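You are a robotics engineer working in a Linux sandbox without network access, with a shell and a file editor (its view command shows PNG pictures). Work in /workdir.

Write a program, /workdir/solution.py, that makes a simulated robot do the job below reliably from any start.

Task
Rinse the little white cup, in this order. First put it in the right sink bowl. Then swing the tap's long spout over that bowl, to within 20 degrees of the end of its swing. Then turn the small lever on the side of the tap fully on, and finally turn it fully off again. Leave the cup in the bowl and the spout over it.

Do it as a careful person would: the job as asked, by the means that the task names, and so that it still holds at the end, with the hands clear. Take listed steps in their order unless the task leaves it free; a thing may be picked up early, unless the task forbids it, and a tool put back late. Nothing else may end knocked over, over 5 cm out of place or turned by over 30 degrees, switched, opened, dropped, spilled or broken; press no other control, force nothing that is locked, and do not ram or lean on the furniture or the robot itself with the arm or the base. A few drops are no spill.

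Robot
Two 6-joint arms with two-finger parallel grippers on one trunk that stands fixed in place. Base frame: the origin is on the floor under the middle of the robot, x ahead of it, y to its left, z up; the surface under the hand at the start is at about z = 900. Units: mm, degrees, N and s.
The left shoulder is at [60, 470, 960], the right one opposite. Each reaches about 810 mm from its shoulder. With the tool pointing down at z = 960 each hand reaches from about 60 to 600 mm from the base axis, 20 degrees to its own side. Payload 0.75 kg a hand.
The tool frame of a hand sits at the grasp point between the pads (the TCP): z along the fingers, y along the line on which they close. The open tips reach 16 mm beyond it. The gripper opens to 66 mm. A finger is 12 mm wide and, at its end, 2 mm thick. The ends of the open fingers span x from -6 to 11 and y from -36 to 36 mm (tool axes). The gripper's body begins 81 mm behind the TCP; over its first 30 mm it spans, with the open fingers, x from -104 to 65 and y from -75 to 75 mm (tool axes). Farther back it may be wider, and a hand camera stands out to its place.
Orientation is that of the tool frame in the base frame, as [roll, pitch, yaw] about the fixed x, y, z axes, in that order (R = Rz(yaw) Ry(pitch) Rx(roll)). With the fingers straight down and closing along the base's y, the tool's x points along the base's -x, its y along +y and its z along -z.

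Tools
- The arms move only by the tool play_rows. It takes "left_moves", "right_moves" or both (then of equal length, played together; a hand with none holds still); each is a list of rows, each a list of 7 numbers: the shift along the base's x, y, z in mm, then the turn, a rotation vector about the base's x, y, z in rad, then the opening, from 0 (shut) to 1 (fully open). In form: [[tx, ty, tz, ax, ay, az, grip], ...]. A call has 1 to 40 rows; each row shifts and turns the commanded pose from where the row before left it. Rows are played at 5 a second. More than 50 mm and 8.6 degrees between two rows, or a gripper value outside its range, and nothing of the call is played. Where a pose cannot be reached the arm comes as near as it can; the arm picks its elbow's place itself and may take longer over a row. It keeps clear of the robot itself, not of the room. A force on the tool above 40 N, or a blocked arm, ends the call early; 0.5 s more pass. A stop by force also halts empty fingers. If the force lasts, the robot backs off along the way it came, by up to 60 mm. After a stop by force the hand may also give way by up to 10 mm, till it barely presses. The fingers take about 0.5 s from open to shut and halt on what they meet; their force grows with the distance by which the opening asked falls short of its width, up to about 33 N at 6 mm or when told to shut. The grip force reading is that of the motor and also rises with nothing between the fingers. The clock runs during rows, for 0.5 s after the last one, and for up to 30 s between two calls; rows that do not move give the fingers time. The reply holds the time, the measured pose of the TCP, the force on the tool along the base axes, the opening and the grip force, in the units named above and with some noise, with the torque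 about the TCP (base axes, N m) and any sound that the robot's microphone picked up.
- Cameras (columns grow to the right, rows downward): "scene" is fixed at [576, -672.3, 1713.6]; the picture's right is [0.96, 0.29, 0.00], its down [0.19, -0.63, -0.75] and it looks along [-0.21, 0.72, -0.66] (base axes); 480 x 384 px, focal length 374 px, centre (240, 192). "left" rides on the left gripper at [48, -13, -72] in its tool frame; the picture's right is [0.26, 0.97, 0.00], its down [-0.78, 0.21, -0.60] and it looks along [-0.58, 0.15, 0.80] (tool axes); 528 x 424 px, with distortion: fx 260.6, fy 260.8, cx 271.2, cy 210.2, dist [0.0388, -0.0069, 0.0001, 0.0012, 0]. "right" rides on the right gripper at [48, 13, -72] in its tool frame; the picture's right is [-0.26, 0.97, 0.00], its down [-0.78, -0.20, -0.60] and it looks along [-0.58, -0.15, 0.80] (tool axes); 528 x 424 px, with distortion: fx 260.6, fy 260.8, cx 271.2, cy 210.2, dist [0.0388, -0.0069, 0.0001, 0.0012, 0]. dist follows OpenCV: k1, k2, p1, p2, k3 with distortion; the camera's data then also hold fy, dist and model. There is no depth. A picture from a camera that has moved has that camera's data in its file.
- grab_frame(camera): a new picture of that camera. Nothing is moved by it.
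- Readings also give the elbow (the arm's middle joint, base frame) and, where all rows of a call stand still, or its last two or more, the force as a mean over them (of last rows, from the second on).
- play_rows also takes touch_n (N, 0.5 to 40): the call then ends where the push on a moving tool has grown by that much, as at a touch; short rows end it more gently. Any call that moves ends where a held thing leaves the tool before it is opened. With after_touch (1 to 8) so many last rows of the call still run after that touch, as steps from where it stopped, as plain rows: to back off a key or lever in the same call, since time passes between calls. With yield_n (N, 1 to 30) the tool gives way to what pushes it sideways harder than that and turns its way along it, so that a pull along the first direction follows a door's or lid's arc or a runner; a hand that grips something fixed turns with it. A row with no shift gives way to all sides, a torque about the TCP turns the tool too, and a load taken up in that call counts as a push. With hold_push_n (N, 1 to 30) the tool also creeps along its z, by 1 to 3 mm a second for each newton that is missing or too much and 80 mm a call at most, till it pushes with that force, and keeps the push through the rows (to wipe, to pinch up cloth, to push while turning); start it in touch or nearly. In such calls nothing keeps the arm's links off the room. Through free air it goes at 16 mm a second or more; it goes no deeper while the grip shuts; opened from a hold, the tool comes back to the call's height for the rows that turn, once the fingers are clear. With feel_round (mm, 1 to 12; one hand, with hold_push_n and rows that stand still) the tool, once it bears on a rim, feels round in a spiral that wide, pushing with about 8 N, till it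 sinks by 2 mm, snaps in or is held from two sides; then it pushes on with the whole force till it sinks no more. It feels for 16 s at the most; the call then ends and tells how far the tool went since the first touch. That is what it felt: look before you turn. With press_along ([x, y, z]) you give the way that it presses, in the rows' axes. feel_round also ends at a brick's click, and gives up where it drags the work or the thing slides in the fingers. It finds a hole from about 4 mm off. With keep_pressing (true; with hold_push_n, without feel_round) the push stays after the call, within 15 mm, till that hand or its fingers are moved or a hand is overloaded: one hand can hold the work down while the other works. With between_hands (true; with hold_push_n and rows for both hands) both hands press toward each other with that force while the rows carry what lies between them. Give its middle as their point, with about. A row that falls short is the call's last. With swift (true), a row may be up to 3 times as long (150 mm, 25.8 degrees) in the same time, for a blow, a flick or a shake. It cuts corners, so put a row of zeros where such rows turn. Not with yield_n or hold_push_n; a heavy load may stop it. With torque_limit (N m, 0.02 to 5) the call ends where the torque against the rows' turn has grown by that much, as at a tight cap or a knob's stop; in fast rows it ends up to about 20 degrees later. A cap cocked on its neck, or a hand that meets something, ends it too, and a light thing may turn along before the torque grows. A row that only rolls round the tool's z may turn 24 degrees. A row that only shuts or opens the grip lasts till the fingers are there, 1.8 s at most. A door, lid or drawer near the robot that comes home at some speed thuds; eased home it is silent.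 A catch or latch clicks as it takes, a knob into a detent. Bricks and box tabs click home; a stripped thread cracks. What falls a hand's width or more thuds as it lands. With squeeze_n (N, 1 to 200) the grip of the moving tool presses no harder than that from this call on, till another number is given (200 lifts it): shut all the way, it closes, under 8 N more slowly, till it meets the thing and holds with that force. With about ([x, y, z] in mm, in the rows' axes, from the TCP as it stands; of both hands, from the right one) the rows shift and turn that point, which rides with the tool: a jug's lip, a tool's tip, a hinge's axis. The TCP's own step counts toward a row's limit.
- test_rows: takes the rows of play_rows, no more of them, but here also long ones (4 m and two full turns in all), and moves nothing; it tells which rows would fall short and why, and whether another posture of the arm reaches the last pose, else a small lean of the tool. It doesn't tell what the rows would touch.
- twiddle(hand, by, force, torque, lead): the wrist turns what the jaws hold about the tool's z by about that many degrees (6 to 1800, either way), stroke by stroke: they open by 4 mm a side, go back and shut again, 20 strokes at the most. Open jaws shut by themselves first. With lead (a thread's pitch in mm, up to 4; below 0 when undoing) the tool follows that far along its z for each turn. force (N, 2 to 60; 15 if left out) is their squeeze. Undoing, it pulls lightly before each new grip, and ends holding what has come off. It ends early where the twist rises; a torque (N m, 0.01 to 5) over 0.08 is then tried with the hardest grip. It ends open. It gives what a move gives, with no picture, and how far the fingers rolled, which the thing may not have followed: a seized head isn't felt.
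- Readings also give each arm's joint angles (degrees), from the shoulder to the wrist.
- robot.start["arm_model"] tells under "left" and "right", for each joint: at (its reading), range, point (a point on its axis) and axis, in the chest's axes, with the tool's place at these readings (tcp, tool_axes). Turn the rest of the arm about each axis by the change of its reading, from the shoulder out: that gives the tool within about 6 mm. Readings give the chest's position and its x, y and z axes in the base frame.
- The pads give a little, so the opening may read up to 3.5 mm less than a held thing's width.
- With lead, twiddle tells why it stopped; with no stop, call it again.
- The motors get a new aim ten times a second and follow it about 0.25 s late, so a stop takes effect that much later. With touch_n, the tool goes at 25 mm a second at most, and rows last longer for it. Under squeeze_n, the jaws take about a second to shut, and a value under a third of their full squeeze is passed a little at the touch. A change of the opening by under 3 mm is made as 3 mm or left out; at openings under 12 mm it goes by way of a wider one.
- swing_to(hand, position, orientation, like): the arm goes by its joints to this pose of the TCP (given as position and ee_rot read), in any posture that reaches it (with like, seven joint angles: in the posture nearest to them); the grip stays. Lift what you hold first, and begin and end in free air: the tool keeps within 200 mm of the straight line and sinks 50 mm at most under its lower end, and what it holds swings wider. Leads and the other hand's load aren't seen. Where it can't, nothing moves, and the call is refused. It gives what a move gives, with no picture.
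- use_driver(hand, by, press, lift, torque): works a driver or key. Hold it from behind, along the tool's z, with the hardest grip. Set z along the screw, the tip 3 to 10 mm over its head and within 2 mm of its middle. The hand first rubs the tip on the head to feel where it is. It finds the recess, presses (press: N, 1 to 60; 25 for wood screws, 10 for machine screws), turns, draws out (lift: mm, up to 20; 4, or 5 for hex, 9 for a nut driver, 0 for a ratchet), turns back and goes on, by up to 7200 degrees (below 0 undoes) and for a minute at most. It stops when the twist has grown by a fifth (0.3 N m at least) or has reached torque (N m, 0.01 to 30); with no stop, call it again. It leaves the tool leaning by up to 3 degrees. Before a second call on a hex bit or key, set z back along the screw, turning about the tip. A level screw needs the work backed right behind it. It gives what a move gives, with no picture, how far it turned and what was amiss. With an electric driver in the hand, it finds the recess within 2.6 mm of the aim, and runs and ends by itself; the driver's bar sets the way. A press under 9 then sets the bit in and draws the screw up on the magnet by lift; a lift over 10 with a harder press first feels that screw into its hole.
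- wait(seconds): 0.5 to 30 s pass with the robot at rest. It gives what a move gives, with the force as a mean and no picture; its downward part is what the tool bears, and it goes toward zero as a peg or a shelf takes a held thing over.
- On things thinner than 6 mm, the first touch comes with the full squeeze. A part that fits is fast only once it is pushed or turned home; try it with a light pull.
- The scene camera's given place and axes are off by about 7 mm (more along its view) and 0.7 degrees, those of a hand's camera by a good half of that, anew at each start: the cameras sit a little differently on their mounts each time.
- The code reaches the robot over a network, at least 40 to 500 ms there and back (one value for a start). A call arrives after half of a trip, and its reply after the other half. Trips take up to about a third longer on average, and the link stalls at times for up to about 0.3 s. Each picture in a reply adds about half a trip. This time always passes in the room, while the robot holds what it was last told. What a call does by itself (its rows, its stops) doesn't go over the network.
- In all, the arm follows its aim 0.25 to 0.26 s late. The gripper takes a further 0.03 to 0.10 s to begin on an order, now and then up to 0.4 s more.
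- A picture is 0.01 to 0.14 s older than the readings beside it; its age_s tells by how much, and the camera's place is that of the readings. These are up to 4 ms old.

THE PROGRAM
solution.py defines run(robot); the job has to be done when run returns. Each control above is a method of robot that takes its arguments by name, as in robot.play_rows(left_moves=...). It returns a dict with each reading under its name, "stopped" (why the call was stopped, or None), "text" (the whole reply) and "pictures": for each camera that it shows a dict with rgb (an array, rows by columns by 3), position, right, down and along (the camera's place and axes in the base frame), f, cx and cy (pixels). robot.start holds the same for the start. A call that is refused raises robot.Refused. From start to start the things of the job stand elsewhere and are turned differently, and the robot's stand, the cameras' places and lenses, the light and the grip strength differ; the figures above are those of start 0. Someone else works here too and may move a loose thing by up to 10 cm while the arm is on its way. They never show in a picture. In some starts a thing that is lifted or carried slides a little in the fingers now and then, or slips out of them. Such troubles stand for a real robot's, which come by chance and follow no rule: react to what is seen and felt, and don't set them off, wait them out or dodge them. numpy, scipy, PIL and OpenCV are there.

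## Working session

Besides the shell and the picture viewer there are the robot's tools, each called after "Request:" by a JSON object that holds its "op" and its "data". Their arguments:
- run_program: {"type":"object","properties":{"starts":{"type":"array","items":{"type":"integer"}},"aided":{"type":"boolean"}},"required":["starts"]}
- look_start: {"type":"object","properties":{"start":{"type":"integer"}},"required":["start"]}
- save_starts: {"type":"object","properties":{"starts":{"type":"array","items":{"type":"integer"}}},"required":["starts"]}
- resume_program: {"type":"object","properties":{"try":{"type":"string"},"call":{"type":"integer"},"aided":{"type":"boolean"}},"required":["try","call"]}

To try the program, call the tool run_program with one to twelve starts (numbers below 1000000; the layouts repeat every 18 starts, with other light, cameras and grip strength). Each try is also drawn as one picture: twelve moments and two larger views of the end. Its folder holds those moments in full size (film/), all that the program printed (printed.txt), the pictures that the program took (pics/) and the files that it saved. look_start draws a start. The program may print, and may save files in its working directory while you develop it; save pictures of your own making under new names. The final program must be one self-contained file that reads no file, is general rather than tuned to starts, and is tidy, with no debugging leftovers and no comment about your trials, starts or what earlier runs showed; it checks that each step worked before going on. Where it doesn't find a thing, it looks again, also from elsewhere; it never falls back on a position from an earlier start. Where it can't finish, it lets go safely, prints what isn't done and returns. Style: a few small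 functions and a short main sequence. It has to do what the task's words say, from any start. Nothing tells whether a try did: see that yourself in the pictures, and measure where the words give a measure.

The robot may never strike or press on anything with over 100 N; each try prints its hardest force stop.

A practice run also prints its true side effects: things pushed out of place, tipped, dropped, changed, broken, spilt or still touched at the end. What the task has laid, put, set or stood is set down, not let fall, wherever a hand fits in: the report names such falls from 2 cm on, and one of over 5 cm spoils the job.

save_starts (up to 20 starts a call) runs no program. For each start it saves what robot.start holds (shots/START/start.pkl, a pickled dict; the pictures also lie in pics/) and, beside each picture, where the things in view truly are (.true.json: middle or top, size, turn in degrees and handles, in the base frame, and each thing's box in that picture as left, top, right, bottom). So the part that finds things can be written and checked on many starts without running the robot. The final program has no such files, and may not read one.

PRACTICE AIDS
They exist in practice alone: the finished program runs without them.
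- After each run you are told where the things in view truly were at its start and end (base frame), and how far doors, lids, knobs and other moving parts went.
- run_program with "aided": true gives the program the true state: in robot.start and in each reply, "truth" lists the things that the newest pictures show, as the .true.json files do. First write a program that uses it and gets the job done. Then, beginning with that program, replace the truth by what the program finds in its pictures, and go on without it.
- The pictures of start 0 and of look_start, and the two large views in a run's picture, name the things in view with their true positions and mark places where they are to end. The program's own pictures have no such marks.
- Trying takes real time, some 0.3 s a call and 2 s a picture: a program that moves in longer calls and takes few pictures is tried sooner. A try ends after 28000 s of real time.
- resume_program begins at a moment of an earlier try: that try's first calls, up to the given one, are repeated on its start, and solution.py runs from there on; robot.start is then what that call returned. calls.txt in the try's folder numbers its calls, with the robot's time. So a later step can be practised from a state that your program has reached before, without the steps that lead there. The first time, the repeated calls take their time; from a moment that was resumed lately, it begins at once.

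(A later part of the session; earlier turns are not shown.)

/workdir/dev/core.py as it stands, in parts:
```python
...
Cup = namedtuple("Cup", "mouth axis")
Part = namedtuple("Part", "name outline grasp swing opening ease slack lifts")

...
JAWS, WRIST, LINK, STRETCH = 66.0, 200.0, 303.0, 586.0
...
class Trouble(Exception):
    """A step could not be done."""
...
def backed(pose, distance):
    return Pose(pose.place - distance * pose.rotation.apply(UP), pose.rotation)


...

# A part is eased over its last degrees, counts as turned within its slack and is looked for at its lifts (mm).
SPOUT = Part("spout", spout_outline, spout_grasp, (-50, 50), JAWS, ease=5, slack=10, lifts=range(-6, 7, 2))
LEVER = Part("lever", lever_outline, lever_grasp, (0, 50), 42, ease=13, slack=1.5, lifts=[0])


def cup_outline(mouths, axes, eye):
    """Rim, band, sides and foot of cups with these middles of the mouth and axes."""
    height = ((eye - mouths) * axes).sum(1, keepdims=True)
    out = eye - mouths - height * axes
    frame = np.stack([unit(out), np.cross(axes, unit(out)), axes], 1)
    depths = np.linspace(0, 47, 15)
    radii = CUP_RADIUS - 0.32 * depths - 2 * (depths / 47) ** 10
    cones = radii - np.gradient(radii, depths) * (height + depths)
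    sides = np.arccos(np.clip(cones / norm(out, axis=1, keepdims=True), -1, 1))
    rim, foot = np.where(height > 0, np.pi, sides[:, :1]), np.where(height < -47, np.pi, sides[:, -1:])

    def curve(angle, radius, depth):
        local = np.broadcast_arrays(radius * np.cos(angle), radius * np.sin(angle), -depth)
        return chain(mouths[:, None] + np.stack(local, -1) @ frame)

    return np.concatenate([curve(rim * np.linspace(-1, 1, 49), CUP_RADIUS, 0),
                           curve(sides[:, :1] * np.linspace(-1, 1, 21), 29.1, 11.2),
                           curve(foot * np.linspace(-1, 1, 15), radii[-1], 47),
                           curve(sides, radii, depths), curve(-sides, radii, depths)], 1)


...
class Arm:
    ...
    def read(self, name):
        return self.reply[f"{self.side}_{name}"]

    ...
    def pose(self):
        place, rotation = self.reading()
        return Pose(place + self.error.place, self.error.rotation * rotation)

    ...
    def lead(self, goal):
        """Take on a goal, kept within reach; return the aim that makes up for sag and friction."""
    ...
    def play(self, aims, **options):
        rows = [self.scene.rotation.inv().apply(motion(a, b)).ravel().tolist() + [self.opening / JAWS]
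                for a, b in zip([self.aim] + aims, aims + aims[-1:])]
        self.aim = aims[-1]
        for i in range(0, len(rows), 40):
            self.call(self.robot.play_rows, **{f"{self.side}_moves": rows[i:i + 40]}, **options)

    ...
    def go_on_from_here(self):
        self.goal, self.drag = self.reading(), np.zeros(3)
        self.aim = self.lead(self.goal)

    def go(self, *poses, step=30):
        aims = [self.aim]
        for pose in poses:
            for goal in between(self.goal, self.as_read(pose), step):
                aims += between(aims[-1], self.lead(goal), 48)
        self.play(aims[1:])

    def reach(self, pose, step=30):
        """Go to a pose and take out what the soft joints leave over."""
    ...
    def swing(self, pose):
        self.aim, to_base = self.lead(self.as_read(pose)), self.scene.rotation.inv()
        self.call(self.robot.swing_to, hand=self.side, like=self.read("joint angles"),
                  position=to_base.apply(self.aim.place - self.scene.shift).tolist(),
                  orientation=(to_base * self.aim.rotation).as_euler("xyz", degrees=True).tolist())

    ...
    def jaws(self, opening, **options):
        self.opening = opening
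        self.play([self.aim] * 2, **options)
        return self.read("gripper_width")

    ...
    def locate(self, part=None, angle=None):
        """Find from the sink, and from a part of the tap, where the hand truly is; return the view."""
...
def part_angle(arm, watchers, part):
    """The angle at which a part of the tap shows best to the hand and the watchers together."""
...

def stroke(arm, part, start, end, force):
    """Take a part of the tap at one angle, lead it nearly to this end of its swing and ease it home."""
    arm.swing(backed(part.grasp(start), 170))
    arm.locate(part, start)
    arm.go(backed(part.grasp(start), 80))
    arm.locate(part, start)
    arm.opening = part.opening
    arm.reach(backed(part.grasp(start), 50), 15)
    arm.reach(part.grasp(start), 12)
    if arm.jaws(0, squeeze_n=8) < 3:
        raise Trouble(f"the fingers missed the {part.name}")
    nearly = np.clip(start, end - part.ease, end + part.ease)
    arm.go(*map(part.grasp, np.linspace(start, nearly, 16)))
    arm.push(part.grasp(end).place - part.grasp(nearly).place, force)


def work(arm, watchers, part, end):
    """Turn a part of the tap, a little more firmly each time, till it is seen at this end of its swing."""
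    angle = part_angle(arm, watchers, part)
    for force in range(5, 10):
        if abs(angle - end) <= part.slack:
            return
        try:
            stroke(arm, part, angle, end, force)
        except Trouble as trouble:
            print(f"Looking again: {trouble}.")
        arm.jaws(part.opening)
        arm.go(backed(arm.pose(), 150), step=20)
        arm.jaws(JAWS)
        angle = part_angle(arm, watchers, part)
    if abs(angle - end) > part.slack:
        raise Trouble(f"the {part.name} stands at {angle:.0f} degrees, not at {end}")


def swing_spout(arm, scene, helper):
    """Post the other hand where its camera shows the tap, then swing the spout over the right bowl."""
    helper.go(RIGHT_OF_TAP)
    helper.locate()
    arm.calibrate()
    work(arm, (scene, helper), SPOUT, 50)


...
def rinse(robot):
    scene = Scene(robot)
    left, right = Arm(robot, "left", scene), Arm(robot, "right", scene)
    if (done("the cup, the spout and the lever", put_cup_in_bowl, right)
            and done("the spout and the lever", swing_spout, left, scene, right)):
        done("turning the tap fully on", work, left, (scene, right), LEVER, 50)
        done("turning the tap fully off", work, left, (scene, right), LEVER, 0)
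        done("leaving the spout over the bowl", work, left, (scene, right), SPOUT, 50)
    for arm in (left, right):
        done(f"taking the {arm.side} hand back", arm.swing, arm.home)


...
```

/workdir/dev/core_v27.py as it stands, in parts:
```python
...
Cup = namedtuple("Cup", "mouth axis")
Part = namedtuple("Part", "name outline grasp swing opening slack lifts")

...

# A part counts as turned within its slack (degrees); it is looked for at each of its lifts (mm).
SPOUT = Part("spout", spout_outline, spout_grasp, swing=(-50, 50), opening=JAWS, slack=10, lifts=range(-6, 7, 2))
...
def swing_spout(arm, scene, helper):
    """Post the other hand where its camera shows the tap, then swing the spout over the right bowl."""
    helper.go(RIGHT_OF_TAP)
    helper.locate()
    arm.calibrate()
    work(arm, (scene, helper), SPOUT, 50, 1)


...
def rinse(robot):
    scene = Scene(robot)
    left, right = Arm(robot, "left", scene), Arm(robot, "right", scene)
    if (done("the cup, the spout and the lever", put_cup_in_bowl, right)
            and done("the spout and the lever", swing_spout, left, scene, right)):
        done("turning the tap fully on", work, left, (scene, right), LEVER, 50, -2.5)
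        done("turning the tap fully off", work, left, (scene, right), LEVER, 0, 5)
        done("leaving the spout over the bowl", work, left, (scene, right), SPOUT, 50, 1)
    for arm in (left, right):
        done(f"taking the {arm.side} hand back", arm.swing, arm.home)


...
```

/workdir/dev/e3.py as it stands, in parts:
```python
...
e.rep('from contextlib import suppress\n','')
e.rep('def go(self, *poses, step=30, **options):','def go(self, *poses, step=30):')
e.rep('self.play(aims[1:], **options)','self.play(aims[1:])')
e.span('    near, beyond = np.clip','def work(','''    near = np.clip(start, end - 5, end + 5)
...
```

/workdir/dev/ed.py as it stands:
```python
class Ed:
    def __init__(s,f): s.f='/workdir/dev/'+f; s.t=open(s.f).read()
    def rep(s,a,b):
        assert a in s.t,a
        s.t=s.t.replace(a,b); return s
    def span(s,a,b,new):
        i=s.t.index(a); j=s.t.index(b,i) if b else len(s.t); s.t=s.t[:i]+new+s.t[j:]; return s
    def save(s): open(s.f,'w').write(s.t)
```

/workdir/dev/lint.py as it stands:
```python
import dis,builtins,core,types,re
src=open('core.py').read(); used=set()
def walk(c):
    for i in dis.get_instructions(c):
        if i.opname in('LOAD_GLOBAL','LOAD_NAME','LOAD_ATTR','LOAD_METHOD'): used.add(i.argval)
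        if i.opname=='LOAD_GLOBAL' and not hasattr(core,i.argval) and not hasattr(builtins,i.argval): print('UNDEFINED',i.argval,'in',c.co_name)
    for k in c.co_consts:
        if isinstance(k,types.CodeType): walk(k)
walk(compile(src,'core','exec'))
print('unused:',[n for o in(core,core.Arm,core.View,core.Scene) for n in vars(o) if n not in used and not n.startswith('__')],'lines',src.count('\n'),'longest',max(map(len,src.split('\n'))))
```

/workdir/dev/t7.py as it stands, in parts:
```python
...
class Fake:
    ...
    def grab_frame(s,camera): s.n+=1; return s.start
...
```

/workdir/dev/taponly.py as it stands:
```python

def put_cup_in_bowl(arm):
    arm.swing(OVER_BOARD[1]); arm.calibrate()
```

Request:
{"op": "run_program", "data": {"starts": [40,42,67], "aided": true}}

```text
start 40: the program ran to its end; ended at 148 s after 77 calls; force stops 0; side effects: none; picture: runs/030_start40/film.png
truly, at the start (base frame, mm): kahawa cup middle [443.0, -159.0, 927.0], turned -43.0 degrees; sink right top [490.0, 55.0, 754.0], turned -90.0 degrees; sink swivel spout middle [630.0, 241.0, 1136.0], turned to -10.0 degrees (shut -50.0, open 50.0); sink tap lever middle [695.0, 181.0, 969.0], turned to 0.0 degrees (shut 0.0, open 50.0); microwave door middle [379.0, -595.0, 1021.0], turned to 0.0 degrees (shut 0.0, open 100.0); microwave middle [457.0, -723.0, 1017.0], turned -134.0 degrees; tea glass middle [517.0, -280.0, 943.0], turned -90.0 degrees; sandwich maker plug middle [240.0, 783.0, 921.0], turned 142.0 degrees; white plate middle [688.0, -375.0, 1168.0], turned 0.0 degrees; white plate middle [688.0, -341.0, 1168.0], turned 0.0 degrees; flask stopper middle [528.0, 815.0, 1142.0], turned -30.0 degrees; white plate middle [688.0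, -307.0, 1168.0], turned 0.0 degrees; white plate middle [688.0, -273.0, 1168.0], turned 0.0 degrees; dish rack middle [686.0, -290.0, 1054.0], turned -90.0 degrees; vacuum flask middle [543.0, 806.0, 1011.0], turned -30.0 degrees
truly, at the end (base frame, mm): kahawa cup middle [443.0, -159.0, 927.0], turned -43.0 degrees; sink right top [490.0, 55.0, 754.0], turned -90.0 degrees; sink swivel spout middle [653.0, 180.0, 1136.0], turned to 50.0 degrees (shut -50.0, open 50.0); sink tap lever middle [695.0, 181.0, 969.0], turned to -0.0 degrees (shut 0.0, open 50.0); microwave door middle [379.0, -595.0, 1021.0], turned to 0.0 degrees (shut 0.0, open 100.0); microwave timer middle [231.0, -721.0, 965.0], turned to 0.0 degrees (shut 0.0, open 180.0); microwave middle [457.0, -723.0, 1017.0], turned -134.0 degrees; tea glass middle [517.0, -280.0, 943.0], turned -90.0 degrees; sandwich maker plug middle [240.0, 783.0, 921.0], turned 142.0 degrees; white plate middle [688.0, -375.0, 1168.0], turned 0.0 degrees; white plate middle [688.0, -341.0, 1168.0], turned 0.0 degrees; flask stopper middle [528.0, 815.0, 1142.0], turned -30.0 degrees; white plate middle [688.0, -307.0, 1168.0], turned 0.0 degrees; white plate middle [688.0, -273.0, 1168.0], turned 0.0 degrees; dish rack middle [686.0, -290.0, 1054.0], turned -90.0 degrees
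truly, parts that move: sink swivel spout turns from -50 (shut) to 50 (open) degrees: -10 at the start, -10 to 50 on the way, 50 at the end; sink tap lever turns from 0 (shut) to 50 (open) degrees: 0 at the start, 0 to 50 on the way, -0 at the end; microwave door turns from 0 (shut) to 100 (open) degrees: 0 at the start, 0 to 0 on the way, 0 at the end; microwave timer turns from 0 (shut) to 180 (open) degrees: 0 at the start, 0 to 0 on the way, 0 at the end

start 42: the program ran to its end; ended at 145 s after 76 calls; force stops 0; side effects: none; picture: runs/030_start42/film.png
truly, at the start (base frame, mm): kahawa cup middle [421.0, -171.0, 927.0], turned -13.0 degrees; sink right top [490.0, 55.0, 754.0], turned -90.0 degrees; sink swivel spout middle [630.0, 241.0, 1136.0], turned to -10.0 degrees (shut -50.0, open 50.0); sink tap lever middle [695.0, 181.0, 969.0], turned to 0.0 degrees (shut 0.0, open 50.0); microwave door middle [379.0, -595.0, 1021.0], turned to 0.0 degrees (shut 0.0, open 100.0); microwave middle [457.0, -723.0, 1017.0], turned -134.0 degrees; tea glass middle [535.0, -280.0, 943.0], turned -90.0 degrees; sandwich maker plug middle [240.0, 783.0, 921.0], turned 142.0 degrees; white plate middle [688.0, -375.0, 1168.0], turned 0.0 degrees; white plate middle [688.0, -341.0, 1168.0], turned 0.0 degrees; flask stopper middle [528.0, 815.0, 1142.0], turned -30.0 degrees; white plate middle [688.0, -307.0, 1168.0], turned 0.0 degrees; white plate middle [688.0, -273.0, 1168.0], turned 0.0 degrees; dish rack middle [686.0, -290.0, 1054.0], turned -90.0 degrees; vacuum flask middle [543.0, 806.0, 1011.0], turned -30.0 degrees
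truly, at the end (base frame, mm): kahawa cup middle [421.0, -171.0, 927.0], turned -13.0 degrees; sink right top [490.0, 55.0, 754.0], turned -90.0 degrees; sink swivel spout middle [653.0, 180.0, 1136.0], turned to 50.0 degrees (shut -50.0, open 50.0); sink tap lever middle [695.0, 181.0, 969.0], turned to -0.0 degrees (shut 0.0, open 50.0); microwave door middle [379.0, -595.0, 1021.0], turned to 0.0 degrees (shut 0.0, open 100.0); microwave middle [457.0, -723.0, 1017.0], turned -134.0 degrees; tea glass middle [535.0, -280.0, 943.0], turned -90.0 degrees; sandwich maker plug middle [240.0, 783.0, 921.0], turned 142.0 degrees; white plate middle [688.0, -375.0, 1168.0], turned 0.0 degrees; white plate middle [688.0, -341.0, 1168.0], turned 0.0 degrees; flask stopper middle [528.0, 815.0, 1142.0], turned -30.0 degrees; white plate middle [688.0, -307.0, 1168.0], turned 0.0 degrees; white plate middle [688.0, -273.0, 1168.0], turned 0.0 degrees; dish rack middle [686.0, -290.0, 1054.0], turned -90.0 degrees; vacuum flask middle [543.0, 806.0, 1011.0], turned -30.0 degrees; white plate middle [688.0, -239.0, 1168.0], turned 0.0 degrees
truly, parts that move: sink swivel spout turns from -50 (shut) to 50 (open) degrees: -10 at the start, -10 to 50 on the way, 50 at the end; sink tap lever turns from 0 (shut) to 50 (open) degrees: 0 at the start, 0 to 48.9 on the way, -0 at the end; microwave door turns from 0 (shut) to 100 (open) degrees: 0 at the start, 0 to 0 on the way, 0 at the end

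start 67: the program ran to its end; ended at 124 s after 77 calls; force stops 1, the hardest at 40 N; side effects: none; picture: runs/030_start67/film.png
truly, at the start (base frame, mm): kahawa cup middle [488.0, -137.0, 927.0], turned -125.0 degrees; sink right top [540.0, 105.0, 754.0], turned -90.0 degrees; sink swivel spout middle [680.0, 291.0, 1136.0], turned to -10.0 degrees (shut -50.0, open 50.0); sink tap lever middle [745.0, 231.0, 969.0], turned to 0.0 degrees (shut 0.0, open 50.0); microwave door middle [429.0, -545.0, 1021.0], turned to 0.0 degrees (shut 0.0, open 100.0); microwave power middle [281.0, -671.0, 1040.0], turned to 100.0 degrees (shut 0.0, open 100.0); microwave timer middle [281.0, -671.0, 965.0], turned to 0.0 degrees (shut 0.0, open 180.0); microwave middle [507.0, -673.0, 1017.0], turned -134.0 degrees; tea glass middle [577.0, -230.0, 943.0], turned -90.0 degrees; sandwich maker plug middle [290.0, 833.0, 921.0], turned 142.0 degrees
truly, at the end (base frame, mm): kahawa cup middle [488.0, -137.0, 927.0], turned -125.0 degrees; sink right top [540.0, 105.0, 754.0], turned -90.0 degrees; sink swivel spout middle [703.0, 230.0, 1136.0], turned to 50.0 degrees (shut -50.0, open 50.0); sink tap lever middle [745.0, 231.0, 969.0], turned to -0.0 degrees (shut 0.0, open 50.0); microwave door middle [429.0, -545.0, 1021.0], turned to 0.0 degrees (shut 0.0, open 100.0); microwave power middle [281.0, -671.0, 1040.0], turned to 100.0 degrees (shut 0.0, open 100.0); microwave timer middle [281.0, -671.0, 965.0], turned to 0.0 degrees (shut 0.0, open 180.0); microwave middle [507.0, -673.0, 1017.0], turned -134.0 degrees; tea glass middle [577.0, -230.0, 943.0], turned -90.0 degrees
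truly, parts that move: sink swivel spout turns from -50 (shut) to 50 (open) degrees: -10 at the start, -10 to 50 on the way, 50 at the end; sink tap lever turns from 0 (shut) to 50 (open) degrees: 0 at the start, 0 to 50 on the way, -0 at the end; microwave door turns from 0 (shut) to 100 (open) degrees: 0 at the start, 0 to 0 on the way, 0 at the end; microwave power turns from 0 (shut) to 100 (open) degrees: 100 at the start, 100 to 100 on the way, 100 at the end; microwave timer turns from 0 (shut) to 180 (open) degrees: 0 at the start, 0 to 0 on the way, 0 at the end
```

```bash
cd /workdir/dev && ./p 30 | grep -E '==|T:lv|T:sp|ANGLE|stopped|g[1-9]' | grep -v ' r t' | sed -E 's/J\[[^]]*\]//' | cut -c1-130
```

```text
== /workdir/runs/030_start40
 #1 pic scene T:cup[-47 -214 927]t0 T:sp-10.0 T:lv0.0 T:gl[27 -335 943]
ANGLE spout 12 -7.5 (0.14 0.28 0.51)
 #20 l t34 [56 194 1176] e[1 0 -3] s445 F3 w19 g7  T:sp-9.1
 #21 l t38 [94 66 1175] e[-5 -3 -1] s510 F22 w16 g7  T:sp39.6
 #22 l t45 [118 44 1175] e[19 -24 -1] s538 F26 w15 g7  T:sp50.0
ANGLE spout 29 50.0 (0.11 0.14 0.42)
ANGLE lever 33 0.0 (0.40)
 #42 l t75 [206 126 1035] e[1 1 -1] s516 F17 w8 g11  T:lv-0.0
 #43 l t80 [161 127 1023] e[2 2 2] s487 F18 w8 g12  T:lv36.2
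 #44 l t87 [142 127 1012] e[-16 2 -9] s468 F11 w9 g15  T:lv50.0
ANGLE lever 51 50.0 (0.39)
ANGLE lever 55 50.0 (0.40)
 #62 l t117 [146 126 1007] e[1 1 -1] s480 F15 w9 g13  
 #63 l t121 [186 124 1029] e[-1 -1 -5] s505 F23 w9 g11  T:lv10.3
 #64 l t128 [210 123 1032] e[23 -2 -2] s525 F27 w6 g8  T:lv-0.0
ANGLE lever 71 0.0 (0.37)
ANGLE spout 75 49.5 (0.09 0.17 0.53)
== /workdir/runs/030_start42
 #1 pic scene T:cup[-69 -226 927]t0 T:sp-10.0 T:lv0.0 T:gl[45 -335 943]
ANGLE spout 12 -7.5 (0.22 0.19 0.35)
 #19 l t32 [56 193 1177] e[0 -2 1] s444 F3 w20 g9  
 #20 l t36 [96 66 1177] e[-3 -3 1] s511 F19 w18 g6  T:sp42.3
 #21 l t43 [114 50 1177] e[16 -19 1] s533 F26 w17 g8  T:sp50.0
ANGLE spout 28 50.0 (0.10 0.25 0.55)
ANGLE lever 32 0.5 (0.41)
 #40 l t72 [206 126 1034] e[1 1 -2] s523 F16 w6 g19  T:lv-0.0
 #41 l t76 [161 127 1017] e[3 2 -3] s496 F25 w6 g20  T:lv42.8
 #42 l t83 [156 127 1013] e[-2 2 -7] s490 F26 w6 g21  T:lv48.8
 #43 l t84 [152 125 1012] e[-3 -3 -1] s489 F13 w42 g0  T:lv48.9
ANGLE lever 49 50.0 (0.46)
ANGLE lever 53 49.0 (0.48)
 #61 l t113 [148 126 1009] e[1 2 -2] s486 F10 w9 g19  T:lv48.6
 #62 l t117 [186 124 1029] e[-1 -1 -5] s508 F20 w9 g17  T:lv11.2
 #63 l t124 [204 124 1030] e[17 -1 -4] s523 F33 w8 g15  T:lv-0.0
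ANGLE lever 70 0.5 (0.39)
ANGLE spout 74 50.0 (0.13 0.12 0.40)
== /workdir/runs/030_start67
 #1 pic scene T:cup[-52 -242 927]t0 T:sp-10.0 T:lv0.0 T:gl[37 -335 943]
ANGLE spout 12 -9.5 (0.09 0.18 0.37)
 #21 l t30 [58 199 1175] e[0 0 -4] s482 F17 w20 g8  
 #22 l t35 [98 66 1174] e[-1 -3 -2] s534 F21 w17 g8  T:sp40.4
 #23 l t42 [124 44 1174] e[25 -25 -2] s563 F29 w15 g7  T:sp50.0
ANGLE spout 30 50.0 (0.22 0.28 0.39)
ANGLE lever 34 0.5 (0.42)
 #41 l t65 [206 128 1034] e[2 3 -2] s541 F17 w8 g21  T:lv-0.0
 #42 l t69 [160 128 1022] e[2 3 2] s511 F20 w8 g20  T:lv36.9
 #43 l t71 [146 128 1012] e[0 0 0] s495 F3 w8 g20  stopped in row 9 (left hand): the force on the tool passed its limit at 40 N (t
Looking again: the left hand was stopped on its way.
ANGLE lever 50 49.5 (0.45)
ANGLE lever 54 50.0 (0.41)
 #62 l t96 [146 126 1008] e[1 1 -1] s500 F12 w9 g16  T:lv49.9
 #63 l t100 [187 126 1029] e[0 1 -5] s527 F20 w9 g17  T:lv9.3
 #64 l t107 [203 126 1030] e[16 1 -4] s541 F28 w8 g14  T:lv-0.0
ANGLE lever 71 0.5 (0.36)
ANGLE spout 75 50.0 (0.27 0.41)
```

```bash
cd /workdir/dev && cp core.py core_v30.py && cp core_v27.py core.py && python - <<'E'
from ed import Ed
e=Ed('core.py')
e.rep('''            self.aim = self.lead(self.goal)
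            raise Trouble(f"the {self.side} hand was stopped on its way")
''','''            self.aim = self.lead(self.goal)
            if "touch_n" not in arguments:
                raise Trouble(f"the {self.side} hand was stopped on its way")
''')
e.rep("def go(self, *poses, step=30):","def go(self, *poses, step=30, **options):").rep("self.play(aims[1:])","self.play(aims[1:], **options)")
e.span("def stroke(","def swing_spout",'''def stroke(arm, part, start, end, force):
    """Take a part of the tap at one angle, lead it nearly to this end of its swing and feel for the stop."""
    arm.swing(backed(part.grasp(start), 170))
    arm.locate(part, start)
    arm.go(backed(part.grasp(start), 80))
    arm.locate(part, start)
    arm.opening = part.opening
    arm.reach(backed(part.grasp(start), 50), 15)
    arm.reach(part.grasp(start), 12)
    if arm.jaws(0, squeeze_n=8) < 3:
        raise Trouble(f"the fingers missed the {part.name}")
    way = np.sign(end - start)
    nearly = np.clip(start + way, end - part.ease, end + part.ease)
    arm.go(*map(part.grasp, np.linspace(start, nearly, 14)))
    arm.go(*map(part.grasp, np.linspace(nearly, end + 0.7 * way * part.ease, 30)), touch_n=force)


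def work(arm, watchers, part, end):
    """Turn a part of the tap, a little more firmly each time, till it is seen at this end of its swing."""
    angle = part_angle(arm, watchers, part)
    for force in (7, 10, 13, 16, 19):
        if abs(angle - end) <= part.slack:
            return
        try:
            stroke(arm, part, angle, end, force)
        except Trouble as trouble:
            print(f"Looking again: {trouble}.")
        arm.jaws(part.opening)
        arm.go(backed(arm.pose(), 150), step=20)
        arm.jaws(JAWS)
        angle = part_angle(arm, watchers, part)
    if abs(angle - end) > part.slack:
        raise Trouble(f"the {part.name} stands at {angle:.0f} degrees, not at {end}")


''')
e.rep("SPOUT, 50, 1)","SPOUT, 50)").rep("LEVER, 50, -2.5)","LEVER, 50)").rep("LEVER, 0, 5)","LEVER, 0)")
e.rep('"name outline grasp swing opening slack lifts"','"name outline grasp swing opening ease slack lifts"')
e.span("# A part counts as","def cup_outline",'''# A part is eased over its last degrees, counts as turned within its slack and is looked for at its lifts (mm).
SPOUT = Part("spout", spout_outline, spout_grasp, (-50, 50), JAWS, ease=5, slack=10, lifts=range(-6, 7, 2))
LEVER = Part("lever", lever_outline, lever_grasp, (0, 50), 42, ease=12, slack=1.5, lifts=[0])


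''')
e.save()
E
python lint.py; cat core.py wrap.py taponly.py > ../solution.py
```

```text
unused: ['run'] lines 734 longest 119
```

Request:
{"op": "run_program", "data": {"starts": [40,42,67], "aided": true}}

```text
start 40: the program ran to its end; ended at 144 s after 78 calls; force stops 0; side effects: none; picture: runs/031_start40/film.png
truly, at the start (base frame, mm): kahawa cup middle [443.0, -159.0, 927.0], turned -43.0 degrees; sink right top [490.0, 55.0, 754.0], turned -90.0 degrees; sink swivel spout middle [630.0, 241.0, 1136.0], turned to -10.0 degrees (shut -50.0, open 50.0); sink tap lever middle [695.0, 181.0, 969.0], turned to 0.0 degrees (shut 0.0, open 50.0); microwave door middle [379.0, -595.0, 1021.0], turned to 0.0 degrees (shut 0.0, open 100.0); microwave middle [457.0, -723.0, 1017.0], turned -134.0 degrees; tea glass middle [517.0, -280.0, 943.0], turned -90.0 degrees; sandwich maker plug middle [240.0, 783.0, 921.0], turned 142.0 degrees; white plate middle [688.0, -375.0, 1168.0], turned 0.0 degrees; white plate middle [688.0, -341.0, 1168.0], turned 0.0 degrees; flask stopper middle [528.0, 815.0, 1142.0], turned -30.0 degrees; white plate middle [688.0, -307.0, 1168.0], turned 0.0 degrees; white plate middle [688.0, -273.0, 1168.0], turned 0.0 degrees; dish rack middle [686.0, -290.0, 1054.0], turned -90.0 degrees; vacuum flask middle [543.0, 806.0, 1011.0], turned -30.0 degrees
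truly, at the end (base frame, mm): kahawa cup middle [443.0, -159.0, 927.0], turned -43.0 degrees; sink right top [490.0, 55.0, 754.0], turned -90.0 degrees; sink swivel spout middle [653.0, 180.0, 1136.0], turned to 50.0 degrees (shut -50.0, open 50.0); sink tap lever middle [695.0, 181.0, 969.0], turned to -0.0 degrees (shut 0.0, open 50.0); microwave door middle [379.0, -595.0, 1021.0], turned to 0.0 degrees (shut 0.0, open 100.0); microwave timer middle [231.0, -721.0, 965.0], turned to 0.0 degrees (shut 0.0, open 180.0); microwave middle [457.0, -723.0, 1017.0], turned -134.0 degrees; tea glass middle [517.0, -280.0, 943.0], turned -90.0 degrees; sandwich maker plug middle [240.0, 783.0, 921.0], turned 142.0 degrees; white plate middle [688.0, -375.0, 1168.0], turned 0.0 degrees; white plate middle [688.0, -341.0, 1168.0], turned 0.0 degrees; flask stopper middle [528.0, 815.0, 1142.0], turned -30.0 degrees; white plate middle [688.0, -307.0, 1168.0], turned 0.0 degrees; white plate middle [688.0, -273.0, 1168.0], turned 0.0 degrees; dish rack middle [686.0, -290.0, 1054.0], turned -90.0 degrees
truly, parts that move: sink swivel spout turns from -50 (shut) to 50 (open) degrees: -10 at the start, -10 to 50 on the way, 50 at the end; sink tap lever turns from 0 (shut) to 50 (open) degrees: 0 at the start, 0 to 49.9 on the way, -0 at the end; microwave door turns from 0 (shut) to 100 (open) degrees: 0 at the start, 0 to 0 on the way, 0 at the end; microwave timer turns from 0 (shut) to 180 (open) degrees: 0 at the start, 0 to 0 on the way, 0 at the end

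start 42: the program ran to its end; ended at 135 s after 75 calls; force stops 0; side effects: none; picture: runs/031_start42/film.png
truly, at the start (base frame, mm): kahawa cup middle [421.0, -171.0, 927.0], turned -13.0 degrees; sink right top [490.0, 55.0, 754.0], turned -90.0 degrees; sink swivel spout middle [630.0, 241.0, 1136.0], turned to -10.0 degrees (shut -50.0, open 50.0); sink tap lever middle [695.0, 181.0, 969.0], turned to 0.0 degrees (shut 0.0, open 50.0); microwave door middle [379.0, -595.0, 1021.0], turned to 0.0 degrees (shut 0.0, open 100.0); microwave middle [457.0, -723.0, 1017.0], turned -134.0 degrees; tea glass middle [535.0, -280.0, 943.0], turned -90.0 degrees; sandwich maker plug middle [240.0, 783.0, 921.0], turned 142.0 degrees; white plate middle [688.0, -375.0, 1168.0], turned 0.0 degrees; white plate middle [688.0, -341.0, 1168.0], turned 0.0 degrees; flask stopper middle [528.0, 815.0, 1142.0], turned -30.0 degrees; white plate middle [688.0, -307.0, 1168.0], turned 0.0 degrees; white plate middle [688.0, -273.0, 1168.0], turned 0.0 degrees; dish rack middle [686.0, -290.0, 1054.0], turned -90.0 degrees; vacuum flask middle [543.0, 806.0, 1011.0], turned -30.0 degrees
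truly, at the end (base frame, mm): kahawa cup middle [421.0, -171.0, 927.0], turned -13.0 degrees; sink right top [490.0, 55.0, 754.0], turned -90.0 degrees; sink swivel spout middle [653.0, 180.0, 1136.0], turned to 50.0 degrees (shut -50.0, open 50.0); sink tap lever middle [695.0, 181.0, 969.0], turned to -0.0 degrees (shut 0.0, open 50.0); microwave door middle [379.0, -595.0, 1021.0], turned to 0.0 degrees (shut 0.0, open 100.0); microwave middle [457.0, -723.0, 1017.0], turned -134.0 degrees; tea glass middle [535.0, -280.0, 943.0], turned -90.0 degrees; sandwich maker plug middle [240.0, 783.0, 921.0], turned 142.0 degrees; white plate middle [688.0, -375.0, 1168.0], turned 0.0 degrees; white plate middle [688.0, -341.0, 1168.0], turned 0.0 degrees; flask stopper middle [528.0, 815.0, 1142.0], turned -30.0 degrees; white plate middle [688.0, -307.0, 1168.0], turned 0.0 degrees; white plate middle [688.0, -273.0, 1168.0], turned 0.0 degrees; dish rack middle [686.0, -290.0, 1054.0], turned -90.0 degrees; vacuum flask middle [543.0, 806.0, 1011.0], turned -30.0 degrees; white plate middle [688.0, -239.0, 1168.0], turned 0.0 degrees
truly, parts that move: sink swivel spout turns from -50 (shut) to 50 (open) degrees: -10 at the start, -10 to 50 on the way, 50 at the end; sink tap lever turns from 0 (shut) to 50 (open) degrees: 0 at the start, 0 to 50 on the way, -0 at the end; microwave door turns from 0 (shut) to 100 (open) degrees: 0 at the start, 0 to 0 on the way, 0 at the end

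start 67: the program ran to its end; ended at 147 s after 93 calls; force stops 0; side effects: none; picture: runs/031_start67/film.png
truly, at the start (base frame, mm): kahawa cup middle [488.0, -137.0, 927.0], turned -125.0 degrees; sink right top [540.0, 105.0, 754.0], turned -90.0 degrees; sink swivel spout middle [680.0, 291.0, 1136.0], turned to -10.0 degrees (shut -50.0, open 50.0); sink tap lever middle [745.0, 231.0, 969.0], turned to 0.0 degrees (shut 0.0, open 50.0); microwave door middle [429.0, -545.0, 1021.0], turned to 0.0 degrees (shut 0.0, open 100.0); microwave power middle [281.0, -671.0, 1040.0], turned to 100.0 degrees (shut 0.0, open 100.0); microwave timer middle [281.0, -671.0, 965.0], turned to 0.0 degrees (shut 0.0, open 180.0); microwave middle [507.0, -673.0, 1017.0], turned -134.0 degrees; tea glass middle [577.0, -230.0, 943.0], turned -90.0 degrees; sandwich maker plug middle [290.0, 833.0, 921.0], turned 142.0 degrees
truly, at the end (base frame, mm): kahawa cup middle [488.0, -137.0, 927.0], turned -125.0 degrees; sink right top [540.0, 105.0, 754.0], turned -90.0 degrees; sink swivel spout middle [701.0, 231.0, 1136.0], turned to 48.0 degrees (shut -50.0, open 50.0); sink tap lever middle [745.0, 231.0, 969.0], turned to -0.0 degrees (shut 0.0, open 50.0); microwave door middle [429.0, -545.0, 1021.0], turned to 0.0 degrees (shut 0.0, open 100.0); microwave power middle [281.0, -671.0, 1040.0], turned to 100.0 degrees (shut 0.0, open 100.0); microwave timer middle [281.0, -671.0, 965.0], turned to 0.0 degrees (shut 0.0, open 180.0); microwave middle [507.0, -673.0, 1017.0], turned -134.0 degrees; tea glass middle [577.0, -230.0, 943.0], turned -90.0 degrees
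truly, parts that move: sink swivel spout turns from -50 (shut) to 50 (open) degrees: -10 at the start, -10 to 48 on the way, 48 at the end; sink tap lever turns from 0 (shut) to 50 (open) degrees: 0 at the start, 0 to 48.2 on the way, -0 at the end; microwave door turns from 0 (shut) to 100 (open) degrees: 0 at the start, 0 to 0 on the way, 0 at the end; microwave power turns from 0 (shut) to 100 (open) degrees: 100 at the start, 100 to 100 on the way, 100 at the end; microwave timer turns from 0 (shut) to 180 (open) degrees: 0 at the start, 0 to 0 on the way, 0 at the end
```

```bash
cd /workdir/dev && W=300 ./p 31 | grep -E '==|T:lv|T:sp|ANGLE|stopped|g[1-9]' | grep -v ' r t' | sed -E 's/J\[[^]]*\]//' | cut -c1-230
```

```text
== /workdir/runs/031_start40
 #1 pic scene T:cup[-47 -214 927]t0 T:sp-10.0 T:lv0.0 T:gl[27 -335 943]
ANGLE spout 12 -7.5 (0.17 0.16 0.35)
 #19 l t32 [58 195 1177] e[2 0 1] s441 F10 w22 g7  
 #20 l t36 [99 70 1178] e[0 1 2] s505 F20 w20 g6  T:sp43.5
 #21 l t43 [115 56 1178] e[0 0 0] s523 F9 w18 g7  stopped in row 31 (left hand): the force on the tool changed by as much as was asked; the commanded pose now lies on the row's line, as far along as the tool got T:sp50.0
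ANGLE spout 28 49.5 (0.10 0.14 0.37)
ANGLE lever 32 0.0 (0.44)
 #41 l t75 [206 126 1035] e[1 1 -1] s516 F10 w7 g13  T:lv-0.0
 #42 l t78 [159 127 1023] e[2 2 3] s487 F19 w7 g15  T:lv37.5
 #43 l t84 [147 127 1012] e[0 0 0] s479 F3 w7 g15  stopped in row 22 (left hand): the force on the tool changed by as much as was asked; the commanded pose now lies on the row's line, as far along as the tool got T:lv49.9
 #44 l t86 [147 128 1012] e[0 0 0] s479 F4 w42 g0  T:lv49.8
ANGLE lever 50 50.0 (0.35)
ANGLE lever 54 50.0 (0.42)
 #63 l t115 [147 125 1009] e[1 -2 -2] s481 F7 w9 g19  
 #64 l t119 [188 124 1030] e[-1 -1 -5] s506 F21 w8 g17  T:lv11.5
 #65 l t124 [202 124 1031] e[0 0 0] s515 F7 w8 g17  stopped in row 18 (left hand): the force on the tool changed by as much as was asked; the commanded pose now lies on the row's line, as far along as the tool got T:lv-0.0
ANGLE lever 72 0.0 (0.43)
ANGLE spout 76 49.5 (0.13 0.30 0.68)
== /workdir/runs/031_start42
 #1 pic scene T:cup[-69 -226 927]t0 T:sp-10.0 T:lv0.0 T:gl[45 -335 943]
ANGLE spout 12 -7.5 (0.22 0.18 0.34)
 #20 l t33 [58 195 1177] e[0 0 -1] s446 F10 w22 g9  
 #21 l t37 [98 70 1178] e[0 1 2] s510 F20 w20 g8  T:sp44.6
 #22 l t43 [114 57 1178] e[0 0 0] s529 F8 w18 g9  stopped in row 30 (left hand): the force on the tool changed by as much as was asked; the commanded pose now lies on the row's line, as far along as the tool got T:sp50.0
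ANGLE spout 29 50.0 (0.15 0.10 0.34)
ANGLE lever 33 0.5 (0.44)
 #40 l t71 [205 127 1034] e[1 2 -2] s522 F16 w6 g12  T:lv0.3
 #41 l t75 [158 128 1015] e[1 3 -4] s493 F23 w7 g12  T:lv43.8
 #42 l t79 [153 129 1010] e[0 0 0] s490 F2 w7 g12  stopped in row 14 (left hand): the force on the tool changed by as much as was asked; the commanded pose now lies on the row's line, as far along as the tool got T:lv50.0
ANGLE lever 49 50.0 (0.48)
ANGLE lever 53 50.0 (0.44)
 #60 l t108 [145 125 1007] e[0 0 -2] s482 F10 w9 g21  
 #61 l t111 [187 124 1028] e[-2 -1 -6] s507 F19 w9 g5  T:lv8.6
 #62 l t115 [197 123 1029] e[0 0 0] s514 F6 w9 g6  stopped in row 14 (left hand): the force on the tool changed by as much as was asked; the commanded pose now lies on the row's line, as far along as the tool got T:lv-0.0
ANGLE lever 69 0.5 (0.35)
ANGLE spout 73 49.5 (0.10 0.29 0.56)
== /workdir/runs/031_start67
 #1 pic scene T:cup[-52 -242 927]t0 T:sp-10.0 T:lv0.0 T:gl[37 -335 943]
ANGLE spout 12 -9.0 (0.08 0.13 0.37)
 #21 l t30 [58 198 1176] e[0 0 -3] s482 F16 w20 g9  T:sp-9.4
 #22 l t34 [98 66 1175] e[-1 -3 -1] s534 F21 w17 g8  T:sp40.5
 #23 l t41 [114 51 1175] e[-2 -3 -1] s552 F23 w16 g7  T:sp48.0
ANGLE spout 30 47.0 (0.22 0.20 0.52)
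ANGLE lever 34 0.0 (0.40)
 #41 l t65 [206 127 1033] e[1 2 -3] s541 F17 w8 g21  T:lv-0.0
 #42 l t68 [159 127 1021] e[2 2 2] s510 F20 w8 g21  T:lv38.5
 #43 l t70 [155 127 1018] e[0 0 0] s507 F12 w8 g21  stopped in row 7 (left hand): the force on the tool changed by as much as was asked; the commanded pose now lies on the row's line, as far along as the tool got T:lv42.5
ANGLE lever 50 42.5 (0.46)
 #58 l t94 [155 126 1017] e[2 2 -1] s508 F9 w8 g20  T:lv42.3
 #59 l t97 [151 126 1014] e[0 1 0] s504 F15 w8 g20  T:lv46.3
 #60 l t100 [150 126 1013] e[0 0 0] s504 F5 w9 g20  stopped in row 8 (left hand): the force on the tool changed by as much as was asked; the commanded pose now lies on the row's line, as far along as the tool got T:lv48.2
ANGLE lever 67 49.5 (0.42)
ANGLE lever 71 49.0 (0.45)
 #78 l t124 [148 126 1007] e[1 1 -2] s503 F10 w9 g18  T:lv47.4
 #79 l t128 [190 127 1028] e[1 2 -6] s531 F20 w9 g7  T:lv6.1
 #80 l t131 [197 126 1029] e[0 0 0] s536 F6 w9 g7  stopped in row 12 (left hand): the force on the tool changed by as much as was asked; the commanded pose now lies on the row's line, as far along as the tool got T:lv-0.0
ANGLE lever 87 0.0 (0.37)
ANGLE spout 91 47.0 (0.20 0.36)
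```

```bash
cd /workdir && cat > solution.py <<'E'
import numpy as np
def run(robot):
    def lv():
        r=robot.grab_frame(camera='left')
        return [t['now'] for t in r['truth'] if t['name']=='sink tap lever']
    def rows(a0,a1,n):
        a=np.radians(np.linspace(a0,a1,n+1)); p=78*np.stack([-np.sin(a),0*a,np.cos(a)],1)
        return [[*d,0,np.radians((a1-a0)/n/4),0,0] for d in np.diff(p,axis=0).tolist()]
    print(robot.start['left_position'],robot.start['left_contact_force'],lv())
    for a in np.arange(38,56,1.4):
        r=robot.play_rows(left_moves=rows(a,a+1.4,2))
        print(round(a+1.4,1),r['left_position'],r['left_contact_force'],r['left_joint angles'],r['left_grip_force'],r['stopped'],lv())
        if r['stopped']: break
E
```

```text
(no output)
```

Request:
{"op": "resume_program", "data": {"try": "031_start67", "call": 42, "aided": true}}

```text
start 67: the program ran to its end; ended at 82 s after 23 calls; force stops 1, the hardest at 40 N; side effects: sink tap lever is still touched; picture: runs/032_start67/film.png
truly, at the start (base frame, mm): kahawa cup middle [488.0, -137.0, 927.0], turned -125.0 degrees; sink right top [540.0, 105.0, 754.0], turned -90.0 degrees; sink swivel spout middle [680.0, 291.0, 1136.0], turned to -10.0 degrees (shut -50.0, open 50.0); sink tap lever middle [745.0, 231.0, 969.0], turned to 0.0 degrees (shut 0.0, open 50.0); microwave door middle [429.0, -545.0, 1021.0], turned to 0.0 degrees (shut 0.0, open 100.0); microwave power middle [281.0, -671.0, 1040.0], turned to 100.0 degrees (shut 0.0, open 100.0); microwave timer middle [281.0, -671.0, 965.0], turned to 0.0 degrees (shut 0.0, open 180.0); microwave middle [507.0, -673.0, 1017.0], turned -134.0 degrees; tea glass middle [577.0, -230.0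, 943.0], turned -90.0 degrees; sandwich maker plug middle [290.0, 833.0, 921.0], turned 142.0 degrees
truly, at the end (base frame, mm): kahawa cup middle [488.0, -137.0, 927.0], turned -125.0 degrees; sink swivel spout middle [701.0, 231.0, 1136.0], turned to 48.0 degrees (shut -50.0, open 50.0); sink tap lever middle [737.0, 231.0, 965.0], turned to 50.0 degrees (shut 0.0, open 50.0); tea glass middle [577.0, -230.0, 943.0], turned -90.0 degrees; white plate middle [738.0, -189.0, 1168.0], turned 0.0 degrees; dish rack middle [736.0, -240.0, 1054.0], turned -90.0 degrees; white plate middle [738.0, -223.0, 1168.0], turned 0.0 degrees; white plate middle [738.0, -257.0, 1168.0], turned 0.0 degrees; white plate middle [738.0, -291.0, 1168.0], turned 0.0 degrees; sink plug middle [745.0, 580.0, 916.0], turned -90.0 degrees; sponge middle [850.0, 550.0, 916.0]; white plate middle [738.0, -325.0, 1168.0], turned 0.0 degrees
truly, parts that move: sink swivel spout turns from -50 (shut) to 50 (open) degrees: -10 at the start, -10 to 48 on the way, 48 at the end; sink tap lever turns from 0 (shut) to 50 (open) degrees: 0 at the start, 0 to 50 on the way, 50 at the end; microwave door turns from 0 (shut) to 100 (open) degrees: 0 at the start, 0 to 0 on the way, 0 at the end; microwave power turns from 0 (shut) to 100 (open) degrees: 100 at the start, 100 to 100 on the way, 100 at the end; microwave timer turns from 0 (shut) to 180 (open) degrees: 0 at the start, 0 to 0 on the way, 0 at the end
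[696.7, 231.5, 1023.1] [19.4, -5.2, -4.3] [38.5]
39.4 [694.9, 231.4, 1021.7] [19.2, -7.3, -2.3] [25.9, 32.7, 0.0, 77.1, 82.8, -18.4, 98.4] 20.9 None [40.3]
40.8 [692.5, 231.7, 1020.0] [19.0, -7.6, 0.2] [25.9, 32.3, 0.0, 77.9, 82.6, -18.2, 98.9] 21.3 None [42.7]
42.2 [691.6, 231.5, 1019.0] [13.1, -2.9, 0.6] [26.0, 32.2, 0.0, 78.1, 83.5, -18.3, 98.0] 20.7 None [43.8]
43.6 [690.7, 231.9, 1018.3] [19.2, -6.6, -0.3] [26.0, 32.1, 0.0, 78.2, 84.5, -18.3, 97.3] 21.2 None [44.6]
45.0 [689.2, 231.6, 1017.2] [18.9, -8.7, 0.6] [26.0, 31.9, 0.0, 78.6, 84.3, -18.3, 97.5] 20.8 None [46.0]
46.4 [687.9, 231.7, 1016.2] [17.3, -7.7, 0.2] [26.1, 31.8, 0.0, 78.9, 84.9, -18.3, 97.1] 21.3 None [47.5]
47.8 [686.6, 231.8, 1014.9] [15.2, -7.0, 0.0] [26.1, 31.6, 0.0, 79.2, 85.2, -18.2, 97.1] 20.8 None [48.9]
49.2 [685.4, 231.9, 1013.9] [16.2, -6.0, 1.3] [26.1, 31.4, 0.0, 79.4, 87.1, -18.0, 94.9] 21.5 None [50.0]
50.6 [685.2, 231.9, 1014.0] [26.2, -9.0, -0.6] [26.1, 31.3, 0.0, 79.5, 86.9, -18.0, 95.3] 20.6 None [50.0]
52.0 [684.4, 232.2, 1014.4] [35.2, -11.8, -0.5] [26.1, 31.2, 0.0, 79.5, 88.0, -18.0, 94.3] 21.2 None [50.0]
53.4 [684.2, 232.1, 1014.4] [3.6, 0.5, 0.4] [26.2, 31.2, 0.0, 79.6, 87.4, -18.0, 94.9] 21.3 stopped in row 2 (left hand): the force on the tool passed its limit at 40 N (the readings are from after the stop); the commanded pose is now the measured one [50.0]
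```

```bash
cd /workdir && python - <<'E'
t=open('solution.py').read()
t=t[:t.index("    for a in np.arange")]+'''    for k in range(3):
        r=robot.play_rows(left_moves=rows(38,58,30),touch_n=(12,14,16)[k])
        print(r['left_position'],r['left_contact_force'],r['stopped'],lv())
        if k==0: print(r['text'][-400:])
        r=robot.play_rows(left_moves=rows(50,18,6)+rows(18,38,6))
        print(r['left_position'],r['left_contact_force'],r['stopped'],lv())
'''
open('solution.py','w').write(t)
E
```

```text
(no output)
```

Request:
{"op": "resume_program", "data": {"try": "031_start67", "call": 42, "aided": true}}

```text
start 67: the program ran to its end; ended at 93 s after 13 calls; force stops 0; side effects: sink tap lever is still touched; picture: runs/033_start67/film.png
truly, at the start (base frame, mm): kahawa cup middle [488.0, -137.0, 927.0], turned -125.0 degrees; sink right top [540.0, 105.0, 754.0], turned -90.0 degrees; sink swivel spout middle [680.0, 291.0, 1136.0], turned to -10.0 degrees (shut -50.0, open 50.0); sink tap lever middle [745.0, 231.0, 969.0], turned to 0.0 degrees (shut 0.0, open 50.0); microwave door middle [429.0, -545.0, 1021.0], turned to 0.0 degrees (shut 0.0, open 100.0); microwave power middle [281.0, -671.0, 1040.0], turned to 100.0 degrees (shut 0.0, open 100.0); microwave timer middle [281.0, -671.0, 965.0], turned to 0.0 degrees (shut 0.0, open 180.0); microwave middle [507.0, -673.0, 1017.0], turned -134.0 degrees; tea glass middle [577.0, -230.0, 943.0], turned -90.0 degrees; sandwich maker plug middle [290.0, 833.0, 921.0], turned 142.0 degrees
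truly, at the end (base frame, mm): kahawa cup middle [488.0, -137.0, 927.0], turned -125.0 degrees; sink swivel spout middle [701.0, 231.0, 1136.0], turned to 48.0 degrees (shut -50.0, open 50.0); sink tap lever middle [738.0, 231.0, 966.0], turned to 38.7 degrees (shut 0.0, open 50.0); tea glass middle [577.0, -230.0, 943.0], turned -90.0 degrees; white plate middle [738.0, -189.0, 1168.0], turned 0.0 degrees; dish rack middle [736.0, -240.0, 1054.0], turned -90.0 degrees; white plate middle [738.0, -223.0, 1168.0], turned 0.0 degrees; white plate middle [738.0, -257.0, 1168.0], turned 0.0 degrees; white plate middle [738.0, -291.0, 1168.0], turned 0.0 degrees; sponge middle [850.0, 550.0, 916.0]; sink plug middle [745.0, 580.0, 916.0], turned -90.0 degrees; white plate middle [738.0, -325.0, 1168.0], turned 0.0 degrees
truly, parts that move: sink swivel spout turns from -50 (shut) to 50 (open) degrees: -10 at the start, -10 to 48 on the way, 48 at the end; sink tap lever turns from 0 (shut) to 50 (open) degrees: 0 at the start, 0 to 50 on the way, 38.7 at the end; microwave door turns from 0 (shut) to 100 (open) degrees: 0 at the start, 0 to 0 on the way, 0 at the end; microwave power turns from 0 (shut) to 100 (open) degrees: 100 at the start, 100 to 100 on the way, 100 at the end; microwave timer turns from 0 (shut) to 180 (open) degrees: 0 at the start, 0 to 0 on the way, 0 at the end
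[696.7, 231.5, 1023.1] [19.4, -5.2, -4.3] [38.5]
[685.3, 231.7, 1013.8] [-0.4, 0.5, 0.7] stopped in row 16 (left hand): the force on the tool changed by as much as was asked; the commanded pose now lies on the row's line, as far along as the tool got [50.0]
, 69.6, 39.1, 30.2, -49.7]
right_elbow: [207.9, -346.2, 1197.0]
left joints allow a turn about the tool's z of: [270.0, -80.0]
chest position: [0.2, 0.1, 960.1]
chest axes: [[1.0, 0.0, -0.0002], [0.0, 1.0, 0.0001], [0.0002, -0.0001, 1.0]]
stopped in row 16 (left hand): the force on the tool changed by as much as was asked; the commanded pose now lies on the row's line, as far along as the tool got
[700.5, 231.2, 1025.7] [14.2, -6.7, -0.1] None [35.9]
[686.3, 231.5, 1014.7] [0.0, 0.7, 0.6] stopped in row 25 (left hand): the force on the tool changed by as much as was asked; the commanded pose now lies on the row's line, as far along as the tool got [50.0]
[699.9, 231.1, 1027.3] [12.5, -5.1, -0.7] None [38.8]
[689.0, 231.3, 1015.6] [7.0, -3.2, -1.8] stopped in row 20 (left hand): the force on the tool changed by as much as was asked; the commanded pose now lies on the row's line, as far along as the tool got [50.0]
[702.0, 230.3, 1029.3] [12.9, -7.0, 0.1] None [38.7]
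```

```bash
cd /workdir/dev && python - <<'E'
from ed import Ed
e=Ed('core.py')
e.rep("for force in (7, 10, 13, 16, 19):","for force in (12, 16, 20, 24, 28):")
e.save()
E
python lint.py; cat core.py wrap.py > ../solution.py; sed -i "s/'stopped in|sound/'passed its|held thing|blocked|sound/" q
```

```text
unused: ['run'] lines 734 longest 119
```

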